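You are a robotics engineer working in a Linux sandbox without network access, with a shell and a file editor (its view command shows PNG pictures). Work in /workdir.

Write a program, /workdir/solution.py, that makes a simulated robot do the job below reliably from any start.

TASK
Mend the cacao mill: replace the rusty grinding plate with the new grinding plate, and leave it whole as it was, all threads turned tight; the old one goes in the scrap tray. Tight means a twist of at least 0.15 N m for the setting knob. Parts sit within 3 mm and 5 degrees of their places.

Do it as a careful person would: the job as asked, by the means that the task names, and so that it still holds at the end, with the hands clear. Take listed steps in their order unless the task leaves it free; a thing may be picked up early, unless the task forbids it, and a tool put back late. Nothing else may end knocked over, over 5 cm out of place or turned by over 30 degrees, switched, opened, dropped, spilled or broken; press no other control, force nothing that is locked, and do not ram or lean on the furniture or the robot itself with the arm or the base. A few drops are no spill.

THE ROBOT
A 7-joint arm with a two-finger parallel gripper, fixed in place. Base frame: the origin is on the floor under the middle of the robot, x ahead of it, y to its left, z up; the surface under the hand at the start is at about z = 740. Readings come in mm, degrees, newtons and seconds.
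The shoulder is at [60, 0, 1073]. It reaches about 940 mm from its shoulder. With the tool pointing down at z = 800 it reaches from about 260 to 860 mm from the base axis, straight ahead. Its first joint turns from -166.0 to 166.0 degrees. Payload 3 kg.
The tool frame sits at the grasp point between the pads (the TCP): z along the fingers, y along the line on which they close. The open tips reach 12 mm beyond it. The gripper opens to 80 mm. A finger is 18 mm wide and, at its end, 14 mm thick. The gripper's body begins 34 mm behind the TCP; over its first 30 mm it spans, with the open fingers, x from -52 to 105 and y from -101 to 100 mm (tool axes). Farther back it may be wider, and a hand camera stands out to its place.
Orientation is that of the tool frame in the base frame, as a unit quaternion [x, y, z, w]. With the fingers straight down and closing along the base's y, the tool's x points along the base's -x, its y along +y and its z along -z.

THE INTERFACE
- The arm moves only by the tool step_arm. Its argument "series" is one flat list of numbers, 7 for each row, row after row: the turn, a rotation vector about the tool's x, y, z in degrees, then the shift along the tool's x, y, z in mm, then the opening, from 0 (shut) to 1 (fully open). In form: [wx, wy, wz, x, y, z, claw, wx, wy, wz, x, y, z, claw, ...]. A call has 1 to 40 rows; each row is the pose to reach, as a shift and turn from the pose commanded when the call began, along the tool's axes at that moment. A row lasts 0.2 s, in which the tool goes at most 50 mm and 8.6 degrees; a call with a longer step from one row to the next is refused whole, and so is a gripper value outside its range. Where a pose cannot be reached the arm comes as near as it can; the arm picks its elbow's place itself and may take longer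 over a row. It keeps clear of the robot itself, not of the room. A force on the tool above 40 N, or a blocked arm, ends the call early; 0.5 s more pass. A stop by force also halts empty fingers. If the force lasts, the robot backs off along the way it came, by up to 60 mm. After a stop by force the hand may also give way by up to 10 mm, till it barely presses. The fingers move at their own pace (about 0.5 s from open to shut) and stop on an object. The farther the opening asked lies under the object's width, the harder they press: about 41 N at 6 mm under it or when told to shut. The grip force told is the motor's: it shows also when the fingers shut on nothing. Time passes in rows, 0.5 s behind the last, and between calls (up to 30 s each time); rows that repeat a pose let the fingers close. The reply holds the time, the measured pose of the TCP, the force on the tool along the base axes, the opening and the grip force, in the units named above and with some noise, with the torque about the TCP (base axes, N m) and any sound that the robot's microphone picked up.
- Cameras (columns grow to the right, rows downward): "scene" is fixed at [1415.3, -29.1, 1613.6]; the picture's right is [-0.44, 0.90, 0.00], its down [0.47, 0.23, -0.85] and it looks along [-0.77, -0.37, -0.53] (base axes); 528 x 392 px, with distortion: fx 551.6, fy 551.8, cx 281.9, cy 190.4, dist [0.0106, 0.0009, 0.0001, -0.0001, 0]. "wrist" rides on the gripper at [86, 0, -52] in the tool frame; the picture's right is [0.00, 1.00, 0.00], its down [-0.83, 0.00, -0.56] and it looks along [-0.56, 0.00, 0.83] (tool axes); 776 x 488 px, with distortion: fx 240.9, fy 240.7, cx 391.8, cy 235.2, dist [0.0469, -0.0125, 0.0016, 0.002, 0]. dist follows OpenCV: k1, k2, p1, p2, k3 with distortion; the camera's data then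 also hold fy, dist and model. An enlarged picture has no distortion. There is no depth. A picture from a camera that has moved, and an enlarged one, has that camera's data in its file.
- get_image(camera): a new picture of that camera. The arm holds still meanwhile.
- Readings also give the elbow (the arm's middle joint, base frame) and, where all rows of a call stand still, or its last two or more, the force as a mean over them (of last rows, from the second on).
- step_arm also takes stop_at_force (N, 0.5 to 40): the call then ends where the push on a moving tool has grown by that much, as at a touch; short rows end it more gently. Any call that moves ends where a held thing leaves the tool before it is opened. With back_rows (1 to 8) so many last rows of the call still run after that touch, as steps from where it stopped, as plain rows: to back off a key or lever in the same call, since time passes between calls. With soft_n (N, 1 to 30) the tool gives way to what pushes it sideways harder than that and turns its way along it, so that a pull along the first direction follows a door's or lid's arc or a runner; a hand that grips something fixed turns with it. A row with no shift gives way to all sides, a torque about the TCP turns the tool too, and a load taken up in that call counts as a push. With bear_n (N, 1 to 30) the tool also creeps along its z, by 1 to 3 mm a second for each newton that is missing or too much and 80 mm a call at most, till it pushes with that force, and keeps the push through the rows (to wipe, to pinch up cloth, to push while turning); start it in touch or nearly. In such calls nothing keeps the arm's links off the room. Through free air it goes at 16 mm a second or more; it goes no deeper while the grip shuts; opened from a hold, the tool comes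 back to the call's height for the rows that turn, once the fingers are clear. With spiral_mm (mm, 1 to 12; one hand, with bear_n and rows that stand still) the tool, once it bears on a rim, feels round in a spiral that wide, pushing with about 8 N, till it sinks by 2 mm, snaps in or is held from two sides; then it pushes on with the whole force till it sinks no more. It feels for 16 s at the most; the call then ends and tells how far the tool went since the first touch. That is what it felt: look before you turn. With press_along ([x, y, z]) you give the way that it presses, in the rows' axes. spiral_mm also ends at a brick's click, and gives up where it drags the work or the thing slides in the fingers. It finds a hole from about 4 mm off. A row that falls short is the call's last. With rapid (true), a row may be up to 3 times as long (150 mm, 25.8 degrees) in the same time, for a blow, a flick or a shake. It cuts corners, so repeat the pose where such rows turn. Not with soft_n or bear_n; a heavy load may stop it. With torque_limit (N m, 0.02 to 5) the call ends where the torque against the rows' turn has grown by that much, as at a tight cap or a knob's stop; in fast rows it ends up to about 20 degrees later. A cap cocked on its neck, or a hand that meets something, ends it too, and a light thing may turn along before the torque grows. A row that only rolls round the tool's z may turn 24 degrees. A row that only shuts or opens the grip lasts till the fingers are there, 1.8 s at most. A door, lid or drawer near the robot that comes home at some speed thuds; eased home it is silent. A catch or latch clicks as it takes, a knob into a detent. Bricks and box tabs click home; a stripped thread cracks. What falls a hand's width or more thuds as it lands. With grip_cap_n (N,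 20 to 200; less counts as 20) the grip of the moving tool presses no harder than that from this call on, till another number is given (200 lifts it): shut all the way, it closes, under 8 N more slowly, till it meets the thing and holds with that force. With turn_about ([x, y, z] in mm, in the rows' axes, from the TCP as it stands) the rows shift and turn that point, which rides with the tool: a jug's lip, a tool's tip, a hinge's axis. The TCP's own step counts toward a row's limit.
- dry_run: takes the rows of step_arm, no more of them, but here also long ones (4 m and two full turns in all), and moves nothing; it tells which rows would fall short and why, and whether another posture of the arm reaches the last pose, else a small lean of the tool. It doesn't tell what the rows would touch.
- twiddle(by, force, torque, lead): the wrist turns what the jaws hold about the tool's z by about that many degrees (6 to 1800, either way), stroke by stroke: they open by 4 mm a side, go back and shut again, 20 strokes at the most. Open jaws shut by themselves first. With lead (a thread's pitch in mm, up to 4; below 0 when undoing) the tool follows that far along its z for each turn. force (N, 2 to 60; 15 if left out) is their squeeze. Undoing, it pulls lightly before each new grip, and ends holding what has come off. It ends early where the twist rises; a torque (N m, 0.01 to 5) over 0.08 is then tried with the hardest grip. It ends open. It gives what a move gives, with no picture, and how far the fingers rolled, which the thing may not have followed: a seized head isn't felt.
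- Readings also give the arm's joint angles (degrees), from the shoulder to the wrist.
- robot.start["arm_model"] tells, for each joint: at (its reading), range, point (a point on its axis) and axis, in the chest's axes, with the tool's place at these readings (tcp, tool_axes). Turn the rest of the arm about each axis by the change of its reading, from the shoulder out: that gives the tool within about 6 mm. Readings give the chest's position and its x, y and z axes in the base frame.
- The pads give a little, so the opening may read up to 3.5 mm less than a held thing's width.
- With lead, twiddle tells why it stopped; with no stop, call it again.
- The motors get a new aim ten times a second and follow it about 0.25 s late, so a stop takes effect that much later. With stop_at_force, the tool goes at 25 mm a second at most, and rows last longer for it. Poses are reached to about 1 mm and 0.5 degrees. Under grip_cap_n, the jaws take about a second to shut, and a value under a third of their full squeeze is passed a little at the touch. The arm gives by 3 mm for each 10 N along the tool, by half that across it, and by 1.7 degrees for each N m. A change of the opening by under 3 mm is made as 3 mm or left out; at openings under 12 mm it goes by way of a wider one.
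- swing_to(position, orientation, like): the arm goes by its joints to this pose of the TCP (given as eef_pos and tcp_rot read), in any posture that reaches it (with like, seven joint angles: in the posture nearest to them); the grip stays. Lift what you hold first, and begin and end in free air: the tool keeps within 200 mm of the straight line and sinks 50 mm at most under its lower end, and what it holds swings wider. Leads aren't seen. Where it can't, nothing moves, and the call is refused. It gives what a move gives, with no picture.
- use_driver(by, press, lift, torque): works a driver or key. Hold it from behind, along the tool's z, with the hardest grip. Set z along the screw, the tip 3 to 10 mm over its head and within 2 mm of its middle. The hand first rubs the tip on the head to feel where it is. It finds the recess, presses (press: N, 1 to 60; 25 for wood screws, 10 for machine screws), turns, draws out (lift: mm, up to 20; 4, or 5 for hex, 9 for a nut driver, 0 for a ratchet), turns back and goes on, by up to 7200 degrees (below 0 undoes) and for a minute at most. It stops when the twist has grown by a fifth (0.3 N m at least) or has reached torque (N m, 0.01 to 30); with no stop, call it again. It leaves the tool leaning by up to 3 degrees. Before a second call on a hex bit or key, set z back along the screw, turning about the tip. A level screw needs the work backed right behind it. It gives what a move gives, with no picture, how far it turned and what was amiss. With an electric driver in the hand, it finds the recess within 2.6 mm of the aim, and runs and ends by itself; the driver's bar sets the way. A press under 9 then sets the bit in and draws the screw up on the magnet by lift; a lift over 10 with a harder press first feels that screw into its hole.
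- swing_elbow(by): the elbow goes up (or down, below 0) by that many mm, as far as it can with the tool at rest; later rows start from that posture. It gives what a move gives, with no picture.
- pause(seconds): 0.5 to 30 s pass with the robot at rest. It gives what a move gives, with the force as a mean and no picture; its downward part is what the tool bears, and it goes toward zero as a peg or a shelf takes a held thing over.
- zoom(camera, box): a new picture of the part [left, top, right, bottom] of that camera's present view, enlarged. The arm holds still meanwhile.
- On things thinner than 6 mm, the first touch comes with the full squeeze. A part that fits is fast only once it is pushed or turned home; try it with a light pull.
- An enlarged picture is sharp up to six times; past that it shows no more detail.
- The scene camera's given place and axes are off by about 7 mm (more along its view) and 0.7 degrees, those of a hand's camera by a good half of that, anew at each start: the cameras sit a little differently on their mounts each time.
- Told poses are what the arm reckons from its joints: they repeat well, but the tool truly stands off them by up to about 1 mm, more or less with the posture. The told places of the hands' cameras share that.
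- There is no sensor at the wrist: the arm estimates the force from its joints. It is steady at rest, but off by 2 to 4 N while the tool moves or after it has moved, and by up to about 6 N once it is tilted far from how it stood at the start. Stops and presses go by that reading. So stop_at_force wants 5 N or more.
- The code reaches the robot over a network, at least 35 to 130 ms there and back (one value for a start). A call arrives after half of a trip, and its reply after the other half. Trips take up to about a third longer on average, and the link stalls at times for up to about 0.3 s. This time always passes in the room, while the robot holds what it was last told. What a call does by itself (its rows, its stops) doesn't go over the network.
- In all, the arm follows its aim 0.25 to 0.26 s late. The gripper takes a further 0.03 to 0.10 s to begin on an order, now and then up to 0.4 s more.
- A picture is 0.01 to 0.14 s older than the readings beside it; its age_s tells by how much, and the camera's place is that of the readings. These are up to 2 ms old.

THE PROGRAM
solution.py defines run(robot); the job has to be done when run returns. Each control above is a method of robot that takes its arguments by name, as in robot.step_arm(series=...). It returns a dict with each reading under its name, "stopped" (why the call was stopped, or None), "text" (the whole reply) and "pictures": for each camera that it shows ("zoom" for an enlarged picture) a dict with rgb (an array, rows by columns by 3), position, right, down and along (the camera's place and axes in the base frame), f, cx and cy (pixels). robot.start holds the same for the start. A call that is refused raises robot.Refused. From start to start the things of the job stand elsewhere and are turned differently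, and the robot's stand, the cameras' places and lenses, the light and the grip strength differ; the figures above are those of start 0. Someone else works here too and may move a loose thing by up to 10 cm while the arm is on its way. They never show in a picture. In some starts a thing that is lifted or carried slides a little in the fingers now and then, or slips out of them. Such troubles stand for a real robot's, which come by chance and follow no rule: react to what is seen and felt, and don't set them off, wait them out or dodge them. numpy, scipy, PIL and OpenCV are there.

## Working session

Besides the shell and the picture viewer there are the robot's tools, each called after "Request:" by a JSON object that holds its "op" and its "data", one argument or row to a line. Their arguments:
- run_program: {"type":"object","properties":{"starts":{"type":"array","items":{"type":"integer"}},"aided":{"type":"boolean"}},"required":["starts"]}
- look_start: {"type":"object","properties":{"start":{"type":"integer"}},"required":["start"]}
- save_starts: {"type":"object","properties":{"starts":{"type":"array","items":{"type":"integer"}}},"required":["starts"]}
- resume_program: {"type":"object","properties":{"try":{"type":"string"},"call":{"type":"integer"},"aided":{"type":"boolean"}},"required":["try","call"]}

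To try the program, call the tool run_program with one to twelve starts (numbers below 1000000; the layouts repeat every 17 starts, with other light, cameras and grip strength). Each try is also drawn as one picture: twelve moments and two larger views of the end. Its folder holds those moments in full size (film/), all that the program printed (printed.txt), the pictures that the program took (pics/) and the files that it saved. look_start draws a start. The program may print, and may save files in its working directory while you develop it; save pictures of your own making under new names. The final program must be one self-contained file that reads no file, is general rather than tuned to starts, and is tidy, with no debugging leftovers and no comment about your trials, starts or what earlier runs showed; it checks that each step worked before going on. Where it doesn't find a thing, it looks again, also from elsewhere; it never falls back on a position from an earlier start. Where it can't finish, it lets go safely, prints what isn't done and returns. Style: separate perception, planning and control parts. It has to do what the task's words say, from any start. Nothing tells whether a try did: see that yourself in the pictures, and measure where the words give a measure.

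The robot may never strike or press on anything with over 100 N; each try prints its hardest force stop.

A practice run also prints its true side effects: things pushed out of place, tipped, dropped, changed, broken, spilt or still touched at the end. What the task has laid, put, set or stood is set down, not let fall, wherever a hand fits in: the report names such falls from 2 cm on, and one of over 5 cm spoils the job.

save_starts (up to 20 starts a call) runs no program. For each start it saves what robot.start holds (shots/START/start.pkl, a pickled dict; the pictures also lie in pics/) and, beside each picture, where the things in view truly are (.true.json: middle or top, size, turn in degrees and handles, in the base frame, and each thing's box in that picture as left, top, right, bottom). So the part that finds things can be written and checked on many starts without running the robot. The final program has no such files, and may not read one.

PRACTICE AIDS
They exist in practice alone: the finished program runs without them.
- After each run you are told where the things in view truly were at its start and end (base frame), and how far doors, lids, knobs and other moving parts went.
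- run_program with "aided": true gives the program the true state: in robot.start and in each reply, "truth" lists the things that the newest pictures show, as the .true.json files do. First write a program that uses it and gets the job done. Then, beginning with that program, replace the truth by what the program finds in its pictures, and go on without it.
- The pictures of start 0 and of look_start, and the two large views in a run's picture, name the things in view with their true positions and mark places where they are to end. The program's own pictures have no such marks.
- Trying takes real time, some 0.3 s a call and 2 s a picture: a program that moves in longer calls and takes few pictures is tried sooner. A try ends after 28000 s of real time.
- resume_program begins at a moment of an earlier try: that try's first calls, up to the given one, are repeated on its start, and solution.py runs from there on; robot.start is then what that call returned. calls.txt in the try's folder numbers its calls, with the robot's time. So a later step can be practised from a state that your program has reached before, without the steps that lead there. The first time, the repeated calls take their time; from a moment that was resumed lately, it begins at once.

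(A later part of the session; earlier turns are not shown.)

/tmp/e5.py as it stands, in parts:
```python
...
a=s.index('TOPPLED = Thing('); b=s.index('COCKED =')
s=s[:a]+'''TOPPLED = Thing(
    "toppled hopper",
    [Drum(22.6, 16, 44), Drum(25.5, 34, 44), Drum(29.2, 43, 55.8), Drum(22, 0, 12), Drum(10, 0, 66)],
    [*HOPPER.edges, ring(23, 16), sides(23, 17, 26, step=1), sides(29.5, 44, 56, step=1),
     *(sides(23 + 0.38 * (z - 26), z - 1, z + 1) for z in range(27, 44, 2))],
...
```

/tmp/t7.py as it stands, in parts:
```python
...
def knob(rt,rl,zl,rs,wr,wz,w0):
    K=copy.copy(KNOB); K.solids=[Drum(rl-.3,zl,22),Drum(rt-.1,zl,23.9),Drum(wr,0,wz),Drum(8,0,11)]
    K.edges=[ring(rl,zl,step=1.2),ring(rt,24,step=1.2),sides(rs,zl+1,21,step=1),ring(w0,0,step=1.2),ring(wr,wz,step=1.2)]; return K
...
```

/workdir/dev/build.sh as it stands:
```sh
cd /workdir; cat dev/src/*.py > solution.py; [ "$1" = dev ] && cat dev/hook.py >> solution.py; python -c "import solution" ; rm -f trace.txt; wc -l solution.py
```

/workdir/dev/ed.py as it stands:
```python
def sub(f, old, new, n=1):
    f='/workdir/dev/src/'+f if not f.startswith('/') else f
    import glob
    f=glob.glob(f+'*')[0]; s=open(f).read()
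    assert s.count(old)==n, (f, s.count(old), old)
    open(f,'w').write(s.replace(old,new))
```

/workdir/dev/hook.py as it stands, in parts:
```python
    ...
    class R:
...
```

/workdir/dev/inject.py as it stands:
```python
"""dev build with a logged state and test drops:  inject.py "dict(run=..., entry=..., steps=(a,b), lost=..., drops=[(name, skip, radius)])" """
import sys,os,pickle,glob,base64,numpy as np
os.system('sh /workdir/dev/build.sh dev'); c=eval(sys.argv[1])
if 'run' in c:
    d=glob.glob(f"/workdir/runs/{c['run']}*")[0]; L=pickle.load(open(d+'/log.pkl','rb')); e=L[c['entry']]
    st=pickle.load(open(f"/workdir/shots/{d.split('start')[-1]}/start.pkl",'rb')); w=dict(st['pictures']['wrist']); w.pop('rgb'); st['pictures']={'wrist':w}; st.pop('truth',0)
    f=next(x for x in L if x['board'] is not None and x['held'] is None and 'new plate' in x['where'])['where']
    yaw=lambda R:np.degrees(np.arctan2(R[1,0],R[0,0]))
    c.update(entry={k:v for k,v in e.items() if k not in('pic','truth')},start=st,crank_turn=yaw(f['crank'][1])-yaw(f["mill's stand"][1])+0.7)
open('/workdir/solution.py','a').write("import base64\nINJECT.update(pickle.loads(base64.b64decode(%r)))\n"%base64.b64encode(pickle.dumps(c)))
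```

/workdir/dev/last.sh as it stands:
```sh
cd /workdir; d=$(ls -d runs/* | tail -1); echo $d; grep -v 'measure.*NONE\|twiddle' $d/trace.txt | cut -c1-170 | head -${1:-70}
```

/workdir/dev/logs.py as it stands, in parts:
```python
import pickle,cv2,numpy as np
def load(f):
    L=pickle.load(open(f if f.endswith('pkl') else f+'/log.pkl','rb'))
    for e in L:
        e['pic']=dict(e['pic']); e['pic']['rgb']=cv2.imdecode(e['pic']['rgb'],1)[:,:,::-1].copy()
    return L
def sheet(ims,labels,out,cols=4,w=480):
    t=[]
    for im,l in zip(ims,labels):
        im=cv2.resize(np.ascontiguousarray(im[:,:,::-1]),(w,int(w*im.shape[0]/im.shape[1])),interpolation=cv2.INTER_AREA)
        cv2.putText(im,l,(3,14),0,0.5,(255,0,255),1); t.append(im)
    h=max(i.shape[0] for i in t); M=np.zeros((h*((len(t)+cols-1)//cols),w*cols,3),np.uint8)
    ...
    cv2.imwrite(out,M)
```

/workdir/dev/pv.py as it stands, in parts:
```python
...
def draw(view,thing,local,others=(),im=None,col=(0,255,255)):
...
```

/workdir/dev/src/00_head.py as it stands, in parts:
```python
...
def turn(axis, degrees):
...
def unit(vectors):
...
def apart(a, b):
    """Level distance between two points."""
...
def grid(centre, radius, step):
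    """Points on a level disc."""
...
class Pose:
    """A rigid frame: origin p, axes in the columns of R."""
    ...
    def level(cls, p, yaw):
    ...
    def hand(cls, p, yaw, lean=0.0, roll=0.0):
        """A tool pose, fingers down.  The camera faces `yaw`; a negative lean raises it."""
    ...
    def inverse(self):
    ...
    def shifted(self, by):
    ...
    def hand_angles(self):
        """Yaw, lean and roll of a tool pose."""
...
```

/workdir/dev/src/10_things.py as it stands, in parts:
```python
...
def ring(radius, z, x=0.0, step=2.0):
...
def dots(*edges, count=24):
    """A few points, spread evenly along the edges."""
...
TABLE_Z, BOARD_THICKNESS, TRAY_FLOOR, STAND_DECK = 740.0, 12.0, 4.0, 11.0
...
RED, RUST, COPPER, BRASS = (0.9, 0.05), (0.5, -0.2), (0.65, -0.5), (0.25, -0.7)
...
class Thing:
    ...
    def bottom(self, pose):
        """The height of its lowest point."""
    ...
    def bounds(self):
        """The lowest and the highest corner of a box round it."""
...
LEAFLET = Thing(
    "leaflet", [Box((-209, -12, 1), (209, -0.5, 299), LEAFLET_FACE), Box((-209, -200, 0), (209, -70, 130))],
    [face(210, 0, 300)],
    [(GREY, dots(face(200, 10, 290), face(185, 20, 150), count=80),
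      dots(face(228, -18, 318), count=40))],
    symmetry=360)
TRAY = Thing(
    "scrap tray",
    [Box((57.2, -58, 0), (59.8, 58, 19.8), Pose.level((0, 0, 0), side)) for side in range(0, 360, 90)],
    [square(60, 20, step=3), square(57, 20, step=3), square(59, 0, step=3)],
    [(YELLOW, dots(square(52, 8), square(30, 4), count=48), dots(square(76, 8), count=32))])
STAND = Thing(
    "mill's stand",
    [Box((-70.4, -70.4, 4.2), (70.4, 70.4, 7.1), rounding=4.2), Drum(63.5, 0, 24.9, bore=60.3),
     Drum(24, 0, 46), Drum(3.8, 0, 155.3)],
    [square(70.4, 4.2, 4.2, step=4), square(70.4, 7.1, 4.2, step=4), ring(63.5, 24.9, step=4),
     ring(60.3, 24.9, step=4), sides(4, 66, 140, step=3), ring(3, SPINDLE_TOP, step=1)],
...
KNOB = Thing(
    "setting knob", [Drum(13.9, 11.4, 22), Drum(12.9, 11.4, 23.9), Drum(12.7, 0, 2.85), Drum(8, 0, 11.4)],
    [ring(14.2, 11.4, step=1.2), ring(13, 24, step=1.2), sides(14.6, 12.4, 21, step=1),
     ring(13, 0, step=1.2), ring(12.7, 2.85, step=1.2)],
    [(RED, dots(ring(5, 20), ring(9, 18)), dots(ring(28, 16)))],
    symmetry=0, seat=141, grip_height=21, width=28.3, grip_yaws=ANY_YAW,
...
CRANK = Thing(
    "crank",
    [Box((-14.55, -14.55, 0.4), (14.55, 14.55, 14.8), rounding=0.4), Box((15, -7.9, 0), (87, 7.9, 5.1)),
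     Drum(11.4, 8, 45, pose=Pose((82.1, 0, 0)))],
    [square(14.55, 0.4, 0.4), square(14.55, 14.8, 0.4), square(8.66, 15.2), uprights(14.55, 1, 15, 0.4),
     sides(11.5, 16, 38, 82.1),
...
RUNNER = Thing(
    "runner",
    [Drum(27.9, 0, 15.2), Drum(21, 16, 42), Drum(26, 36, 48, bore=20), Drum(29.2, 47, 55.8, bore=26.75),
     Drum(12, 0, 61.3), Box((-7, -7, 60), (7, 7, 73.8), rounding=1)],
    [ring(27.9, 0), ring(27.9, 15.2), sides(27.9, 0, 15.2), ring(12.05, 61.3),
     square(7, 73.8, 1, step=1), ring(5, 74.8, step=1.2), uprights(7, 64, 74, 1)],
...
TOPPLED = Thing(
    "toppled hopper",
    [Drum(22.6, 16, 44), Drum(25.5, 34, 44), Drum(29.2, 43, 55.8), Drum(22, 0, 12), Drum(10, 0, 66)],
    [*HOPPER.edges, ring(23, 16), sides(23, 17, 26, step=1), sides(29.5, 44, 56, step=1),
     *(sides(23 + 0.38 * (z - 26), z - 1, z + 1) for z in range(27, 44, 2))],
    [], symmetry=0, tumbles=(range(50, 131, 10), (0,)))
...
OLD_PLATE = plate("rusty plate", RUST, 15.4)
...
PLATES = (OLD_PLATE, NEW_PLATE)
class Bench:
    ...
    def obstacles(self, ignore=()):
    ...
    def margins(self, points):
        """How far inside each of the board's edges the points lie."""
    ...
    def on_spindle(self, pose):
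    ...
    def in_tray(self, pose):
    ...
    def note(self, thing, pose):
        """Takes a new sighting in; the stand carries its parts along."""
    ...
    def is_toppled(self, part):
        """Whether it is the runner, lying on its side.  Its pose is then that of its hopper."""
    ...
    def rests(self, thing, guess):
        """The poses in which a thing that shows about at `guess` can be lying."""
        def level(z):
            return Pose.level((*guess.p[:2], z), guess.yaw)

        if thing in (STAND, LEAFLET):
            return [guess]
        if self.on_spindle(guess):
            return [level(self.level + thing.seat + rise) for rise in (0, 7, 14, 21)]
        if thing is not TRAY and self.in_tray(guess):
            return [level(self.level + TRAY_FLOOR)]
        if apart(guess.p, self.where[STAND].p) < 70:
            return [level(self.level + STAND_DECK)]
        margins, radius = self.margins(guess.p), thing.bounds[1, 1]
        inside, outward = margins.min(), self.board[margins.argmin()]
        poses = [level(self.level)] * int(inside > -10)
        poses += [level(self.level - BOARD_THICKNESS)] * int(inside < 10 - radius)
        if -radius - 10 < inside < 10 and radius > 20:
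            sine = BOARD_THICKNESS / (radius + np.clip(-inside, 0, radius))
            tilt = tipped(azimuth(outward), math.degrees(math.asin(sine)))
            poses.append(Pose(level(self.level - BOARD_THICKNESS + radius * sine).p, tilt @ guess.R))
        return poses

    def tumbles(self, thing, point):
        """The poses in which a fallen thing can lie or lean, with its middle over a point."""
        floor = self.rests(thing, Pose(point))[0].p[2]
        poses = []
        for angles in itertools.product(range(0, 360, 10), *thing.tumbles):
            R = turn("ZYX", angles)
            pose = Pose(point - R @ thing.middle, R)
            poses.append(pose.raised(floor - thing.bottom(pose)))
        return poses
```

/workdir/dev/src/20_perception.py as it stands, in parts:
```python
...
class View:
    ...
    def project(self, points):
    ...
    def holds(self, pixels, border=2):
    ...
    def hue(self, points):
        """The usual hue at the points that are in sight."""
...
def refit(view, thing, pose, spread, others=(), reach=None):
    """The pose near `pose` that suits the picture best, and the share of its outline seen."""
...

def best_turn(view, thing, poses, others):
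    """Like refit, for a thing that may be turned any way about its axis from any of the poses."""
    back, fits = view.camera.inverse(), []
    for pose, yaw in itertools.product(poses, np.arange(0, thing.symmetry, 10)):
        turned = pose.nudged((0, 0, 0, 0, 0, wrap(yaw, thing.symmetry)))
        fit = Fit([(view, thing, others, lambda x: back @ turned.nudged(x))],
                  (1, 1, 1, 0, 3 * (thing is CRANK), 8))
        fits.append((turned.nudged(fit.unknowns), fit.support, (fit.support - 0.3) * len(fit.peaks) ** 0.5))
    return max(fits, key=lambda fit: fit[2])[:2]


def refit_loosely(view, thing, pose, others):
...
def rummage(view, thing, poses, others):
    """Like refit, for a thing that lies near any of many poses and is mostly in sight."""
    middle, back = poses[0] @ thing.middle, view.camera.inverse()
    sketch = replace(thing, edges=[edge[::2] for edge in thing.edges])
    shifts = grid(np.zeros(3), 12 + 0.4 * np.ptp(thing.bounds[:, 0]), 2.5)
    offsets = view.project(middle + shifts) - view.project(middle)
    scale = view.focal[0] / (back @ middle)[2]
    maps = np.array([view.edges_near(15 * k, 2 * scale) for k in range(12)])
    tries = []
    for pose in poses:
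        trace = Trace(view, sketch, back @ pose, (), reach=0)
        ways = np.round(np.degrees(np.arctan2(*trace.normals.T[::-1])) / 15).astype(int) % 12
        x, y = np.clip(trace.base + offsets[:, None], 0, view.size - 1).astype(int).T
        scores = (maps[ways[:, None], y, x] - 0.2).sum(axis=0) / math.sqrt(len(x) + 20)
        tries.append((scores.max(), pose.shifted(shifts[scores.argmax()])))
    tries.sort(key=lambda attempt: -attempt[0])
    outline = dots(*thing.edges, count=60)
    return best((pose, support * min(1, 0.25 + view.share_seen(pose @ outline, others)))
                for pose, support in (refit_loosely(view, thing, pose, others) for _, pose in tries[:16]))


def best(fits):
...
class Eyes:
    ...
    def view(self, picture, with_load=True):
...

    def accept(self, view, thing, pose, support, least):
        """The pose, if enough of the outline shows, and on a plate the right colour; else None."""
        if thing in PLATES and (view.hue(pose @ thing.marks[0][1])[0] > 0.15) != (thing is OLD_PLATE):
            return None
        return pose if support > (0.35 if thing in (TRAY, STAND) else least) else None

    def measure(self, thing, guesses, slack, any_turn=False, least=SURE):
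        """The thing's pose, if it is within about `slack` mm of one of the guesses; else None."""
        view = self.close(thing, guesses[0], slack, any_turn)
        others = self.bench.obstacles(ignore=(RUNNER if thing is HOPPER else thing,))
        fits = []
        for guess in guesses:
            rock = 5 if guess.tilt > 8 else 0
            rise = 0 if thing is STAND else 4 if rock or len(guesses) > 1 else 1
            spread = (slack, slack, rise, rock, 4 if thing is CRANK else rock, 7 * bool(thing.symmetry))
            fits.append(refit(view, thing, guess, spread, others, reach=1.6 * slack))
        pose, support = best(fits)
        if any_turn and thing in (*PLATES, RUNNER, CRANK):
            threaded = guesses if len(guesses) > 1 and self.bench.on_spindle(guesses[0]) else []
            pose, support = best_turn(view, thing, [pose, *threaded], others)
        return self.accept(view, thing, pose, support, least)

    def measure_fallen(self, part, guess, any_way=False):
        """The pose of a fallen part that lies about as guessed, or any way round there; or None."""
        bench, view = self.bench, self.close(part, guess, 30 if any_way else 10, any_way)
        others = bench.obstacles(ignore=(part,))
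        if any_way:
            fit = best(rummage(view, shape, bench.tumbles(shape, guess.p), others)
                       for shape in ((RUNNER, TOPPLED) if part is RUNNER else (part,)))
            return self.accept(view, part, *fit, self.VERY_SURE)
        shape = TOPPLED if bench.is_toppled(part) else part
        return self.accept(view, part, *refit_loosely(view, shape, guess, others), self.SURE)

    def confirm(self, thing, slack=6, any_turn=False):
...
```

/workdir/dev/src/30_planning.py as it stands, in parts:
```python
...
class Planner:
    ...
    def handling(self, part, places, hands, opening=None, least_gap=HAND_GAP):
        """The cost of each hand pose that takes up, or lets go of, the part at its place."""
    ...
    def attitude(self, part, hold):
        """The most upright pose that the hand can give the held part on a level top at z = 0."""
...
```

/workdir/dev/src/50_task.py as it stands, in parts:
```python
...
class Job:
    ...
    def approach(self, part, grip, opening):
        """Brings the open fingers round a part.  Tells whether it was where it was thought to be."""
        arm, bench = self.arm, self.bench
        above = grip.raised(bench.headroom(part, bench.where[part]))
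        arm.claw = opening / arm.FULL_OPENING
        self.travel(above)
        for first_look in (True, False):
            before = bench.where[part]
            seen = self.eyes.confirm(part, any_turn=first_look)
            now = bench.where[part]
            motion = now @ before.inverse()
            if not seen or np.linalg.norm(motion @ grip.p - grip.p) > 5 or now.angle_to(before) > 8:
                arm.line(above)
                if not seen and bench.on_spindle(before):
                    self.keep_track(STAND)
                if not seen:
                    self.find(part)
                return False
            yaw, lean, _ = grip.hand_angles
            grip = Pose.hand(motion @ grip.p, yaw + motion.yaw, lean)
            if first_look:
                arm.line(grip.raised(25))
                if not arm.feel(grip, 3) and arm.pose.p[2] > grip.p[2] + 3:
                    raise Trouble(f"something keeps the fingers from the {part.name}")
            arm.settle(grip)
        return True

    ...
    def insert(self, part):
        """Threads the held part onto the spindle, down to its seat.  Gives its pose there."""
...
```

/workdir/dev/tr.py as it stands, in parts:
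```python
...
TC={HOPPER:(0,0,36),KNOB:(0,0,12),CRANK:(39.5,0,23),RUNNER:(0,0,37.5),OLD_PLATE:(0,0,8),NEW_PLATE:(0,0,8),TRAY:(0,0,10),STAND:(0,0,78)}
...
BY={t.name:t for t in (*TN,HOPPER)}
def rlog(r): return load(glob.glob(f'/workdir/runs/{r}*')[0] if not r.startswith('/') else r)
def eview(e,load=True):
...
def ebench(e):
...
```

```bash
cd /workdir/dev; cat > /tmp/t.py <<'E'
import sys,time; sys.path.insert(0,'/workdir/dev')
from tr import *
BY[LEAFLET.name]=LEAFLET
L=rlog('049'); ims=[]; lb=[]
for k in (6,8,12,17,29,30):
    e=L[k]; v=eview(e); t=e['truth']['setting knob']; c=np.array(t['centre'],float)
    if k==12: k=13; e=L[k]; v=eview(e)
    ps=[Pose(c-R@TC[KNOB],R) for R in (turn('ZY',(y,t['tilt'])) for y in (range(0,360,8) if t['tilt']>5 else [0]))]
    p,s=best(refit(v,KNOB,p,(.7,.7,.7,3,3,0),reach=3) for p in ps)
    im=draw(v,KNOB,v.camera.inverse()@p); u=v.project(c); h=int(30*v.focal[0]/np.linalg.norm(v.camera.p-c)); x,y=u.astype(int)
    ims.append(im[max(0,y-h):y+h,max(0,x-int(1.5*h)):x+int(1.5*h)]); lb.append(f'{k} {s:.2f}')
    print(k,s,p@TC[KNOB]-c)
sheet(ims,lb,'/tmp/a.png',3,500)
E
python /tmp/t.py
```

```text
6 0.5272115239327076 [-0.26  0.02  0.54]
8 0.47309220070837477 [-0.14 -0.15  0.23]
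13 0.541123844616073 [0.17 0.06 0.25]
17 0.6101581931904911 [0.38 0.1  0.53]
29 0.628410806001519 [-0.37 -0.36  0.52]
30 0.4545400446837481 [-0.49  0.81  0.35]
```

View /tmp/a.png

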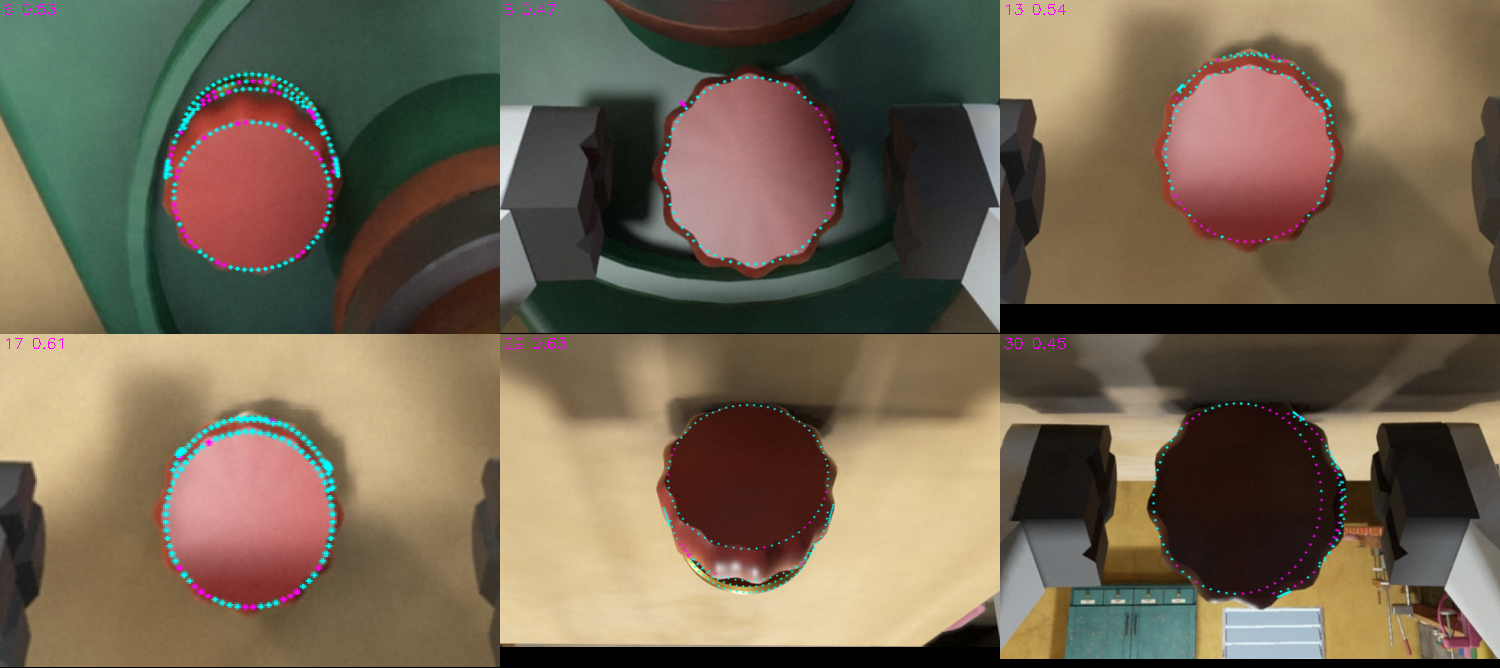

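```bash
cd /workdir; cat > /tmp/e9.py <<'E'
import sys; sys.path.insert(0,'/workdir/dev')
from ed import sub
sub('20','''    def accept(self, view, thing, pose, support, least):
        """The pose, if enough of the outline shows, and on a plate the right colour; else None."""
        if thing in PLATES and (view.hue(pose @ thing.marks[0][1])[0] > 0.15) != (thing is OLD_PLATE):
            return None
        return pose if support > (0.35 if thing in (TRAY, STAND) else least) else None

''','')
sub('20','''        return self.accept(view, thing, pose, support, least)
''','''        least = 0.35 if thing in (TRAY, STAND) else least
        return pose if support > least and looks_right(view, thing, pose) else None
''')
sub('20','''            fit = best(rummage(view, shape, bench.tumbles(shape, guess.p), others)
                       for shape in ((RUNNER, TOPPLED) if part is RUNNER else (part,)))
            return self.accept(view, part, *fit, self.VERY_SURE)
        shape = TOPPLED if bench.is_toppled(part) else part
        return self.accept(view, part, *refit_loosely(view, shape, guess, others), self.SURE)
''','''            pose, support = best(rummage(view, shape, bench.tumbles(shape, guess.p), others)
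                                 for shape in ((RUNNER, TOPPLED) if part is RUNNER else (part,)))
        else:
            pose, support = refit_loosely(view, TOPPLED if bench.is_toppled(part) else part, guess, others)
        if support < (self.VERY_SURE if any_way else self.SURE) or not looks_right(view, part, pose):
            return None
        # The knob's outline tells its distance poorly, but it lies on something.
        sight = unit(pose.p - view.camera.p)
        slide = (bench.floor(pose @ part.middle) - part.bottom(pose)) / min(sight[2], -0.1)
        return pose.shifted(slide * sight) if part is KNOB and abs(slide) < 9 else pose
''')
sub('20','''    outline = dots(*thing.edges, count=60)
''','''    likely = [pose for _, pose in tries[:200] if looks_right(view, thing, pose)][:16]
    outline = dots(*thing.edges, count=60)
''')
sub('20','''for _, pose in tries[:16]))''','''for pose in likely))''')
sub('20','''def best_turn(''','''def looks_right(view, thing, pose):
    """Whether the colours bear a pose out: rust or steel on a plate, brass under the knob."""
    if thing in PLATES:
        return (view.hue(pose @ thing.marks[0][1])[0] > 0.15) == (thing is OLD_PLATE)
    facing = pose.R[:, 2] @ unit(view.camera.p - pose.p)
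    if thing is KNOB and abs(facing) > 0.5:
        end = pose @ dots(ring(9, KNOB.bounds[int(facing > 0), 2]))
        return (view.hue(end)[1] < BRASS[1] / 2) == (facing < 0)
    return True


def best_turn(''')
sub('10','''        if apart(guess.p, self.where[STAND].p) < 70:
''','''        if np.abs(self.where[STAND].inverse() @ guess.p)[:2].max() < 72:
''')
sub('10','''    def tumbles(self, thing, point):
        """The poses in which a fallen thing can lie or lean, with its middle over a point."""
        floor = self.rests(thing, Pose(point))[0].p[2]
        poses = []
''','''    def floor(self, point):
        """The height of the top that lies under a point."""
        if self.in_tray(Pose(point)):
            return self.level + TRAY_FLOOR
        if np.abs(self.where[STAND].inverse() @ point)[:2].max() < 72:
            return self.level + STAND_DECK
        return self.level - BOARD_THICKNESS * (self.margins(point).min() < 0)

    def tumbles(self, thing, point):
        """The poses in which a fallen thing can lie or lean, with its middle over a point."""
        floor, poses = self.floor(point), []
''')
sub('10','''        if thing is not TRAY and self.in_tray(guess):
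            return [level(self.level + TRAY_FLOOR)]
        if np.abs(self.where[STAND].inverse() @ guess.p)[:2].max() < 72:
            return [level(self.level + STAND_DECK)]
''','''        if thing is not TRAY and self.floor(guess.p) > self.level:
            return [level(self.floor(guess.p))]
''')
sub('50','''        for first_look in (True, False):
''','''        for first_look in (True,) if part in bench.fallen else (True, False):
''')
E
python /tmp/e9.py; python dev/inject.py "dict(run='021_start115',entry=26,steps=[1,8],drops=[('setting knob',0,33)])"
```

```text
2054 solution.py
```

Request:
{"op": "resume_program", "data": {
  "try": "runs/021_start115",
  "call": 96,
  "aided": true
}}

```text
start 115: the program ran to its end; ended at 1515 s after 734 calls; force stops 0; side effects: none; picture: runs/050_start115/film.png
truly, at the start (base frame, mm): grinding plate middle [438.0, -428.0, 760.0], turned -122.0 degrees; mill runner middle [605.0, -467.0, 851.0], turned -180.0 degrees; copper hopper middle [605.0, -467.0, 850.0], turned -180.0 degrees; mill crank middle [565.0, -467.0, 898.0], turned -180.0 degrees; setting knob middle [605.0, -467.0, 905.0], turned -180.0 degrees; rusty grinding plate middle [605.0, -467.0, 806.0], turned -180.0 degrees; scrap top [415.0, -580.0, 756.0], turned -151.0 degrees
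truly, at the end (base frame, mm): grinding plate middle [438.0, -428.0, 760.0], turned -122.0 degrees; mill crank middle [564.0, -466.0, 897.0], turned -180.0 degrees; setting knob middle [801.0, -318.0, 765.0], turned 123.0 degrees; scrap top [415.0, -580.0, 756.0], turned -151.0 degrees; cacao mill work board middle [605.0, -427.0, 746.0], turned -180.0 degrees; cacao mill stand middle [605.0, -467.0, 830.0], turned -180.0 degrees
Setback: the setting knob slipped out of the fingers
Done: unscrew the setting knob
Setback: something keeps the fingers from the setting knob
Setback: something keeps the fingers from the setting knob
Setback: something keeps the fingers from the setting knob
Setback: something keeps the fingers from the setting knob
Setback: something keeps the fingers from the setting knob
Setback: something keeps the fingers from the setting knob
Setback: something keeps the fingers from the setting knob
Setback: something keeps the fingers from the setting knob
Stopped: too many setbacks
Not done: screw the setting knob tight
```

```bash
cd /workdir; sh dev/last.sh 50 | grep -v 'feel True\|  at \|measure setting'
```

```text
runs/050_start115
 298.1 FETCH setting knob
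 298.1 PARK 
 302.1    !! None ['heard: thud'] [626.7, -441.9, 945.2] [-0.2, -0.2, -0.9] [-54.9, 39.3, 22.2, 82.8, -15.8, 60.7, -189.3]
 302.1 DROPPED setting knob [ 21.8  25.1 172.3]
 303.4 TROUBLE ('the setting knob slipped out of the fingers',)
 303.4 BACK_OFF 
 306.2 FIND setting knob
 306.2   fallen {'any_way': True} setting knob NONE true [842.0, -427.0, 764.0] yaw 167.0 tilt 180 sup 0.40 #6
 306.2   fallen {'any_way': True} setting knob NONE true [842.0, -427.0, 764.0] yaw 167.0 tilt 180 sup 0.87 #7
 306.2   fallen {'any_way': True} setting knob NONE true [842.0, -427.0, 764.0] yaw 167.0 tilt 180 sup 0.78 #8
 306.2   fallen {'any_way': True} setting knob NONE true [842.0, -427.0, 764.0] yaw 167.0 tilt 180 sup 0.35 #9
 341.0 FETCH setting knob
 345.4   fallen {} setting knob NONE true [842.0, -427.0, 764.0] yaw 167.0 tilt 180 sup 0.12 #12
 346.7 FIND setting knob
 346.7   fallen {'any_way': True} setting knob err [ 0.4 -2.2  0.1] yaw -0.0 tilt 179/180 sup 0.60 #19
 361.3   fallen {} setting knob err [-1.6  0.5  1.9] yaw -0.0 tilt 170/180 sup 0.77 #20
 365.3   fallen {} setting knob err [-1.   0.6  1.5] yaw 0.0 tilt 172/180 sup 0.79 #21
 371.8   shut 27.8 [-1.2  0.6 -0.7]
 374.0   held setting knob err [-0.2  1.9  1.5] yaw -0.0 tilt 172/180 ('slid', array([-0. ,  0. , -0.5]), 0.0) sup 0.73 #22
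 374.0 PARK 
 381.5   held setting knob err [-0.7 -2.1  2. ] yaw 0.0 tilt 92/104 ('slid', array([ 0. ,  0. , -0.8]), 3.3) sup 0.73 #24
 388.2   feel False [-0.  -0.7 20.9] [ 0.5  1.8 -0.1]
 391.3 FIND setting knob
 391.3   fallen {'any_way': True} setting knob err [-0.4 -0.9  0.9] yaw -0.0 tilt 90/90 sup 0.65 #30
 391.3 FETCH setting knob
 402.0   fallen {} setting knob err [-0.4 -0.7  0.9] yaw 0.0 tilt 90/90 sup 0.66 #31
 412.4   shut 26.2 [1.9 1.5 2. ]
 414.6   held setting knob err [-2.  -1.1 -0.6] yaw -0.0 tilt 96/90 ('slid', array([2.4, 0. , 0.7]), 5.8) sup 0.71 #32
 414.6 PARK 
 416.8   held setting knob err [-2.8 -2.4  0.2] yaw -0.0 tilt 93/85 ('slid', array([ 0.6,  0. , -0.2]), 1.6) sup 0.73 #34
 424.1   feel False [-0.   0.2 15. ] [ 1.9  1.1 -1. ]
 427.3 FIND setting knob
 427.3   fallen {'any_way': True} setting knob NONE true [799.0, -316.0, 765.0] yaw 128.0 tilt 90 sup 0.38 #40
 427.3   fallen {'any_way': True} setting knob NONE true [799.0, -316.0, 765.0] yaw 128.0 tilt 90 sup 0.41 #41
 427.3   fallen {'any_way': True} setting knob NONE true [799.0, -316.0, 765.0] yaw 128.0 tilt 90 sup 0.32 #42
 427.3   fallen {'any_way': True} setting knob NONE true [799.0, -316.0, 765.0] yaw 128.0 tilt 90 sup 0.48 #43
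 466.3   fallen {'any_way': True} setting knob err [-0.1 -0.4  0.9] yaw -0.0 tilt 90/90 sup 0.66 #49
 480.4   fallen {} setting knob err [-0.2 -0.9  1. ] yaw -0.0 tilt 91/90 sup 0.64 #50
```

```bash
cd /workdir; grep -v 'measure.*NONE\|twiddle' runs/050_start115/trace.txt | cut -c1-170 | sed -n '12,14p;30,70p'
```

```text
 341.0   at [ 692.5 -424.7  959. ] [15.  0.  0.] q [-33.  47.  -2.  65.   2.  69. -50.] gap 165
 341.0   measure setting knob err [-235.2  -30.1  166.3] yaw 0.0 tilt 0/180 sup 0.68 #11
 341.0 FETCH setting knob
 391.3 FIND setting knob
 391.3   fallen {'any_way': True} setting knob err [-0.4 -0.9  0.9] yaw -0.0 tilt 90/90 sup 0.65 #30
 391.3 FETCH setting knob
 402.0   at [ 818.6 -322.   812.8] [37. 24.  0.] q [-32.  70.  11.  50.  15.  52. -75.] gap 72
 402.0   fallen {} setting knob err [-0.4 -0.7  0.9] yaw 0.0 tilt 90/90 sup 0.66 #31
 406.0   feel True [0.4 0.3 0.3] [ 0.9  1.6 -0.8]
 412.4   shut 26.2 [1.9 1.5 2. ]
 414.6   held setting knob err [-2.  -1.1 -0.6] yaw -0.0 tilt 96/90 ('slid', array([2.4, 0. , 0.7]), 5.8) sup 0.71 #32
 414.6 PARK 
 416.8   at [ 802.8 -313.6  815.8] [38. 30.  0.] q [-37.  63.  16.  64.  19.  45. -82.] gap 71
 416.8   held setting knob err [-2.8 -2.4  0.2] yaw -0.0 tilt 93/85 ('slid', array([ 0.6,  0. , -0.2]), 1.6) sup 0.73 #34
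 424.1   feel False [-0.   0.2 15. ] [ 1.9  1.1 -1. ]
 427.3 FIND setting knob
 427.3   fallen {'any_way': True} setting knob NONE true [799.0, -316.0, 765.0] yaw 128.0 tilt 90 sup 0.38 #40
 427.3   fallen {'any_way': True} setting knob NONE true [799.0, -316.0, 765.0] yaw 128.0 tilt 90 sup 0.41 #41
 427.3   fallen {'any_way': True} setting knob NONE true [799.0, -316.0, 765.0] yaw 128.0 tilt 90 sup 0.32 #42
 427.3   fallen {'any_way': True} setting knob NONE true [799.0, -316.0, 765.0] yaw 128.0 tilt 90 sup 0.48 #43
 466.3   at [ 785.2 -281.6  942. ] [-90.  15.  -0.] q [  6.  55. -40.  67.  20.  62.  63.] gap 263
 466.3   fallen {'any_way': True} setting knob err [-0.1 -0.4  0.9] yaw -0.0 tilt 90/90 sup 0.66 #49
 480.4   at [ 806.1 -311.3  812.4] [38. 15. -0.] q [-26.  66.   1.  54.  16.  54. -72.] gap 104
 480.4   fallen {} setting knob err [-0.2 -0.9  1. ] yaw -0.0 tilt 91/90 sup 0.64 #50
 484.4   feel True [ 0.   0.3 -0.1] [ 1.9  0.  -0.3]
 487.0   shut 26.6 [ 1.8 -0.  -0.4]
 489.1   held setting knob err [-2.  -2.1  1.6] yaw -0.0 tilt 91/90 ('slid', array([ 2.4,  0. , -1.8]), 0.0) sup 0.74 #51
 489.1 PARK 
 491.7   at [ 803.2 -313.   815.6] [37. 30.  0.] q [-34.  63.  11.  63.  25.  45. -84.] gap 75
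 491.7   held setting knob err [-3.  -2.1  0.4] yaw 0.0 tilt 76/75 ('slid', array([ 0.1,  0. , -0.2]), 0.0) sup 0.77 #53
 498.9   feel False [ 0.1 -0.3 16.7] [-0.5  1.5 -0.1]
 502.0 FIND setting knob
 502.0   fallen {'any_way': True} setting knob err [-0.7 -1.1  0.9] yaw 0.0 tilt 88/90 sup 0.63 #59
 513.2   at [ 806.4 -311.9  812.2] [37. 17.  0.] q [-26.  66.   1.  55.  18.  53. -72.] gap 99
 513.2   fallen {} setting knob err [-0.2 -0.6  0.9] yaw -0.0 tilt 90/90 sup 0.64 #60
 517.2   feel True [-0.2  0.3  0.3] [-0.4  0.9  1. ]
 523.6   shut 26.9 [0.6 0.8 0.6]
 525.7   held setting knob err [-2.4 -2.   1.5] yaw -0.0 tilt 90/90 ('slid', array([ 2.5,  0. , -1.8]), 0.0) sup 0.73 #61
 525.7 PARK 
 528.1   at [ 803.  -313.2  815.2] [37. 30.  0.] q [-34.  63.  11.  64.  26.  45. -84.] gap 76
 528.1   held setting knob err [-3.4 -2.5  0.4] yaw -0.0 tilt 77/76 ('slid', array([ 0.2,  0. , -0.2]), 0.0) sup 0.78 #63
 535.2   feel False [ 0.4 -0.5 16.6] [1.5 1.1 1.7]
 538.3 FIND setting knob
 538.3   fallen {'any_way': True} setting knob NONE true [800.0, -316.0, 765.0] yaw 127.0 tilt 90 sup 0.52 #69
```

```bash
cd /workdir; grep -v 'measure.*NONE\|twiddle' runs/050_start115/trace.txt | cut -c1-170 | grep -B7 -A9 -m1 'TROUBLE.*keeps'; cd dev;  cat > /tmp/t.py <<'E'
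import sys,time; sys.path.insert(0,'/workdir/dev')
from tr import *
BY[LEAFLET.name]=LEAFLET
L=rlog('050'); ims=[]
e=L[11]; v=eview(e); p=Pose(*L[12]['where']['setting knob']); ims.append(draw(v,KNOB,v.camera.inverse()@p,ebench(e).obstacles([KNOB])))
for k in (10,39,40): ims.append(L[k]['pic']['rgb'])
sheet(ims,'abcd','/tmp/a.png',2,600)
E
python /tmp/t.py
```

```text
 611.5 FIND setting knob
 611.5   fallen {'any_way': True} setting knob err [ 3.2  0.8 -4.3] yaw -0.0 tilt 105/90 sup 0.58 #88
 622.9   at [ 810.5 -310.3  804.9] [29. 15. -0.] q [-22.  66.  -5.  55.  21.  50. -64.] gap 106
 622.9   fallen {} setting knob err [ 7.3  2.1 -8.6] yaw -0.0 tilt 106/90 sup 0.48 #89
 625.9   at [ 814.9 -309.7  801.2] [32. 19. -0.] q [-24.  67.  -2.  55.  23.  50. -71.] gap 95
 625.9   fallen {} setting knob err [ 4.3  1.6 -5.8] yaw 0.0 tilt 106/90 sup 0.58 #90
 630.6   feel False [0.1 0.1 7.5] [1.6 0.6 0.6]
 630.6 TROUBLE ('something keeps the fingers from the setting knob',)
 630.6 BACK_OFF 
 634.5 FIND setting knob
 634.5   fallen {'any_way': True} setting knob err [-0.6 -1.   1.1] yaw 0.0 tilt 91/90 sup 0.63 #96
 634.5 FETCH setting knob
 645.7   at [ 806.6 -311.4  812. ] [36. 14.  0.] q [-23.  67.  -3.  53.  18.  55. -70.] gap 108
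 645.7   fallen {} setting knob err [-0.1 -0.7  1. ] yaw 0.0 tilt 91/90 sup 0.63 #97
 649.7   feel True [-0.1 -0.1 -0. ] [ 1.7  2.1 -0.9]
 652.3   shut 26.2 [ 0.8  1.9 -0.1]
 654.4   held setting knob err [-2.1 -1.5  1.8] yaw 0.0 tilt 91/90 ('slid', array([ 2.3,  0. , -1.5]), 0.0) sup 0.75 #98
```

View /tmp/a.png

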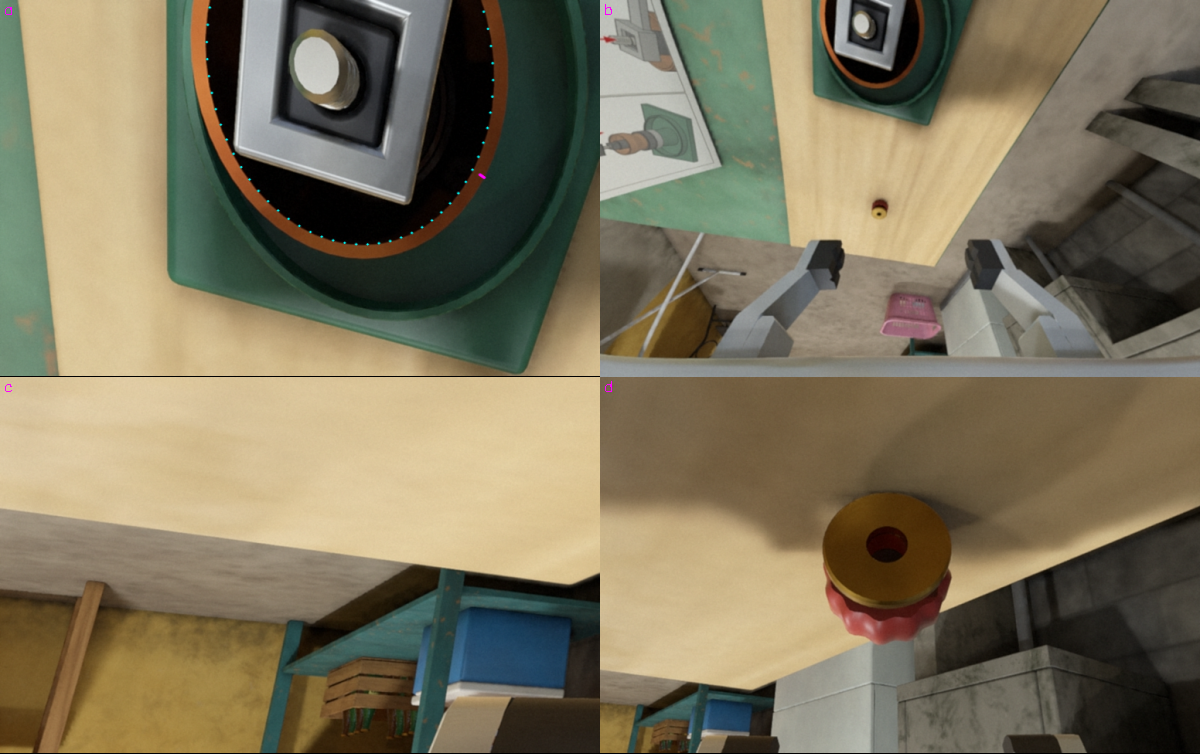

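```bash
cd /workdir; cat > /tmp/e10.py <<'E'
import sys; sys.path.insert(0,'/workdir/dev')
from ed import sub
sub('20','''            least = self.VERY_SURE if fallen and not bench.on_spindle(guess) else self.SURE
            if self.note(thing, self.measure(thing, rests, 12, any_turn=True, least=least)):
                return True
''','''            least = self.VERY_SURE if fallen and not bench.on_spindle(guess) else self.SURE
            pose = self.measure(thing, rests, 12, any_turn=True, least=least)
            if pose and view.holds(view.project(pose @ thing.middle), 20):
                return self.note(thing, pose)
''')
sub('30','''        centres = grid(bench.where[STAND].p, 440, 20)
''','''        lying = attitude.tilt > 25      # it may then fall on its side again, and need another grip
        centres = grid(bench.where[STAND].p, 440, 40 if lying else 20)
''')
sub('30','''        for spin in (0, 45, -45, 90, -90) if part in (CRANK, *PLATES) or at.tilt > 8 else (0,):
''','''        widest = 180 if lying else 90 if part in (CRANK, *PLATES) or at.tilt > 8 else 0
        for spin in range(-widest, widest + 1, 45):
''')
sub('30','''        costs = costs + self.handling(part, places, [place @ hold.inverse() for place in places])
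''','''        hands = [place @ hold.inverse() for place in places]
        costs = costs + self.handling(part, places, hands)
        if lying:
            lean = self.LEANS[int(hands[0].hand_angles[1] < 0)]
            again = [Pose.hand(hand.p, hand.hand_angles[0], lean) for hand in hands]
            costs += np.minimum(self.handling(part, places, again), 30)
''')
E
python /tmp/e10.py; python dev/inject.py "dict(run='021_start115',entry=26,steps=[1,8],drops=[('setting knob',0,33)])"
```

```text
2062 solution.py
```

Request:
{"op": "resume_program", "data": {
  "try": "runs/021_start115",
  "call": 96,
  "aided": true
}}

```text
start 115: the program ran to its end; ended at 612 s after 146 calls; force stops 0; side effects: none; picture: runs/051_start115/film.png
truly, at the start (base frame, mm): grinding plate middle [438.0, -428.0, 760.0], turned -122.0 degrees; mill runner middle [605.0, -467.0, 851.0], turned -180.0 degrees; copper hopper middle [605.0, -467.0, 850.0], turned -180.0 degrees; mill crank middle [565.0, -467.0, 898.0], turned -180.0 degrees; setting knob middle [605.0, -467.0, 905.0], turned -180.0 degrees; rusty grinding plate middle [605.0, -467.0, 806.0], turned -180.0 degrees; scrap top [415.0, -580.0, 756.0], turned -151.0 degrees
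truly, at the end (base frame, mm): grinding plate middle [438.0, -428.0, 760.0], turned -122.0 degrees; mill runner middle [605.0, -467.0, 851.0], turned -180.0 degrees; copper hopper middle [605.0, -467.0, 850.0], turned 180.0 degrees; mill crank middle [565.0, -466.0, 898.0], turned 178.0 degrees; setting knob middle [605.0, -467.0, 905.0], turned 157.0 degrees; rusty grinding plate middle [605.0, -467.0, 806.0], turned -180.0 degrees; scrap top [415.0, -580.0, 756.0], turned -151.0 degrees; cacao mill stand middle [605.0, -467.0, 830.0], turned -180.0 degrees; cacao mill work board middle [605.0, -427.0, 746.0], turned -180.0 degrees; scrap tray middle [415.0, -580.0, 762.0], turned -151.0 degrees; leaflet middle [625.0, -791.0, 873.0], turned -177.0 degrees
Setback: the setting knob slipped out of the fingers
Done: unscrew the setting knob
Done: screw the setting knob tight
```

```bash
cd /workdir; sh dev/last.sh 80 | grep -v 'feel True\|measure setting\|PARK\|FETCH'
```

```text
runs/051_start115
 302.1    !! None ['heard: thud'] [626.9, -442.0, 945.5] [-0.2, -0.3, -0.5] [-54.9, 39.3, 22.2, 82.7, -15.8, 60.8, -189.3]
 302.1 DROPPED setting knob [ 21.9  24.9 172.6]
 303.5 TROUBLE ('the setting knob slipped out of the fingers',)
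 303.5 BACK_OFF 
 306.2 FIND setting knob
 306.2   fallen {'any_way': True} setting knob err [1.6 0.2 0.9] yaw -0.0 tilt 90/90 sup 0.63 #6
 323.9   at [ 720.9 -285.1  812.4] [11. 15. -0.] q [-26.  45.   3.  95.  14.  29. -47.] gap 125
 323.9   fallen {} setting knob err [-0.3 -0.1  0.9] yaw -0.0 tilt 90/90 sup 0.69 #7
 331.4   shut 26.2 [0.9 1.3 0.2]
 333.6   held setting knob err [-2.7 -0.1  1.4] yaw 0.0 tilt 90/90 ('slid', array([ 2.,  0., -1.]), 0.0) sup 0.60 #8
 339.9   at [ 276.5 -429.8  819.2] [ 11. -45.   0.] q [-21.  31. -30. 125. -29.  55. -39.] gap 58
 339.9   held setting knob err [-0.1 -0.3  2.4] yaw 0.0 tilt 30/30 ('slid', array([-0.3,  0. ,  0.4]), 0.0) sup 0.58 #10
 346.5   feel False [ 0.1 -0.6 18. ] [-1.   2.8  1.9]
 349.7 FIND setting knob
 349.7   fallen {'any_way': True} setting knob err [ 0.3 -0.   2.4] yaw 0.0 tilt 12/0 sup 0.59 #16
 361.9   at [ 288.6 -427.2  819.7] [26. 17. -0.] q [ -71.   18.    7.  138.   33.   28. -120.] gap 134
 361.9   fallen {} setting knob err [-0.8 -0.4  0.1] yaw -0.0 tilt 1/0 sup 0.71 #17
 367.5   at [ 289.5 -426.8  818.1] [100.   6.  -0.] q [ -69.   19.    7.  136.   -1.   30. -162.] gap 135
 367.5   fallen {} setting knob err [-0.3 -0.2 -0. ] yaw -0.0 tilt 0/0 sup 0.68 #18
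 376.0   shut 26.2 [ 0.2  0.8 -0.1]
 378.1   held setting knob err [ 0.9 -1.   0.8] yaw 0.0 tilt 0/0 ('slid', array([ 0.5,  0. , -0.7]), 0.0) sup 0.71 #19
 380.1   at [ 285.3 -426.2  817.9] [100.   6.   0.] q [ -70.   19.    7.  137.   -1.   30. -162.] gap 159
 380.1   held setting knob err [ 0.5 -0.8  0.5] yaw 0.0 tilt 0/0 ('slid', array([ 0.,  0., -0.]), 0.0) sup 0.72 #21
 385.1   feel False [-0.2 -0.4 17.2] [-1.   0.6  0. ]
 390.1   at [ 285.  -426.8  818.6] [100.   0.  -0.] q [ -68.   18.    5.  140.   -4.   22. -159.] gap 135
 401.7   shut 26.2 [-0.5  0.6 -1.1]
 403.9   held setting knob err [ 0.4 -1.1  0.4] yaw 0.0 tilt 0/0 ('slid', array([-0.1, -0. ,  0.1]), 0.0) sup 0.73 #25
 403.9 INSERT setting knob
 410.1   at [ 605.3 -466.8  958.1] [90. -0. -0.] q [ -48.   37.   10.   83.   -7.   61. -127.] gap 144
 410.1   measure mill's stand err [ 0.6  0.2 -0.1] yaw -0.2 tilt 0/0 sup 0.68 #26
 410.1   held setting knob err [ 0.3 -0.8  1.1] yaw 0.0 tilt 0/0 ('slid', array([ 0.1,  0. , -0.1]), 0.0) sup 0.75 #27
 418.9   feel False [ 0.3 -0.5  5.5] [ 0.9 -1.2  0.3]
 611.9 END 27.503728811
```

```bash
cd /workdir; sh dev/build.sh dev
```

```text
2062 solution.py
```

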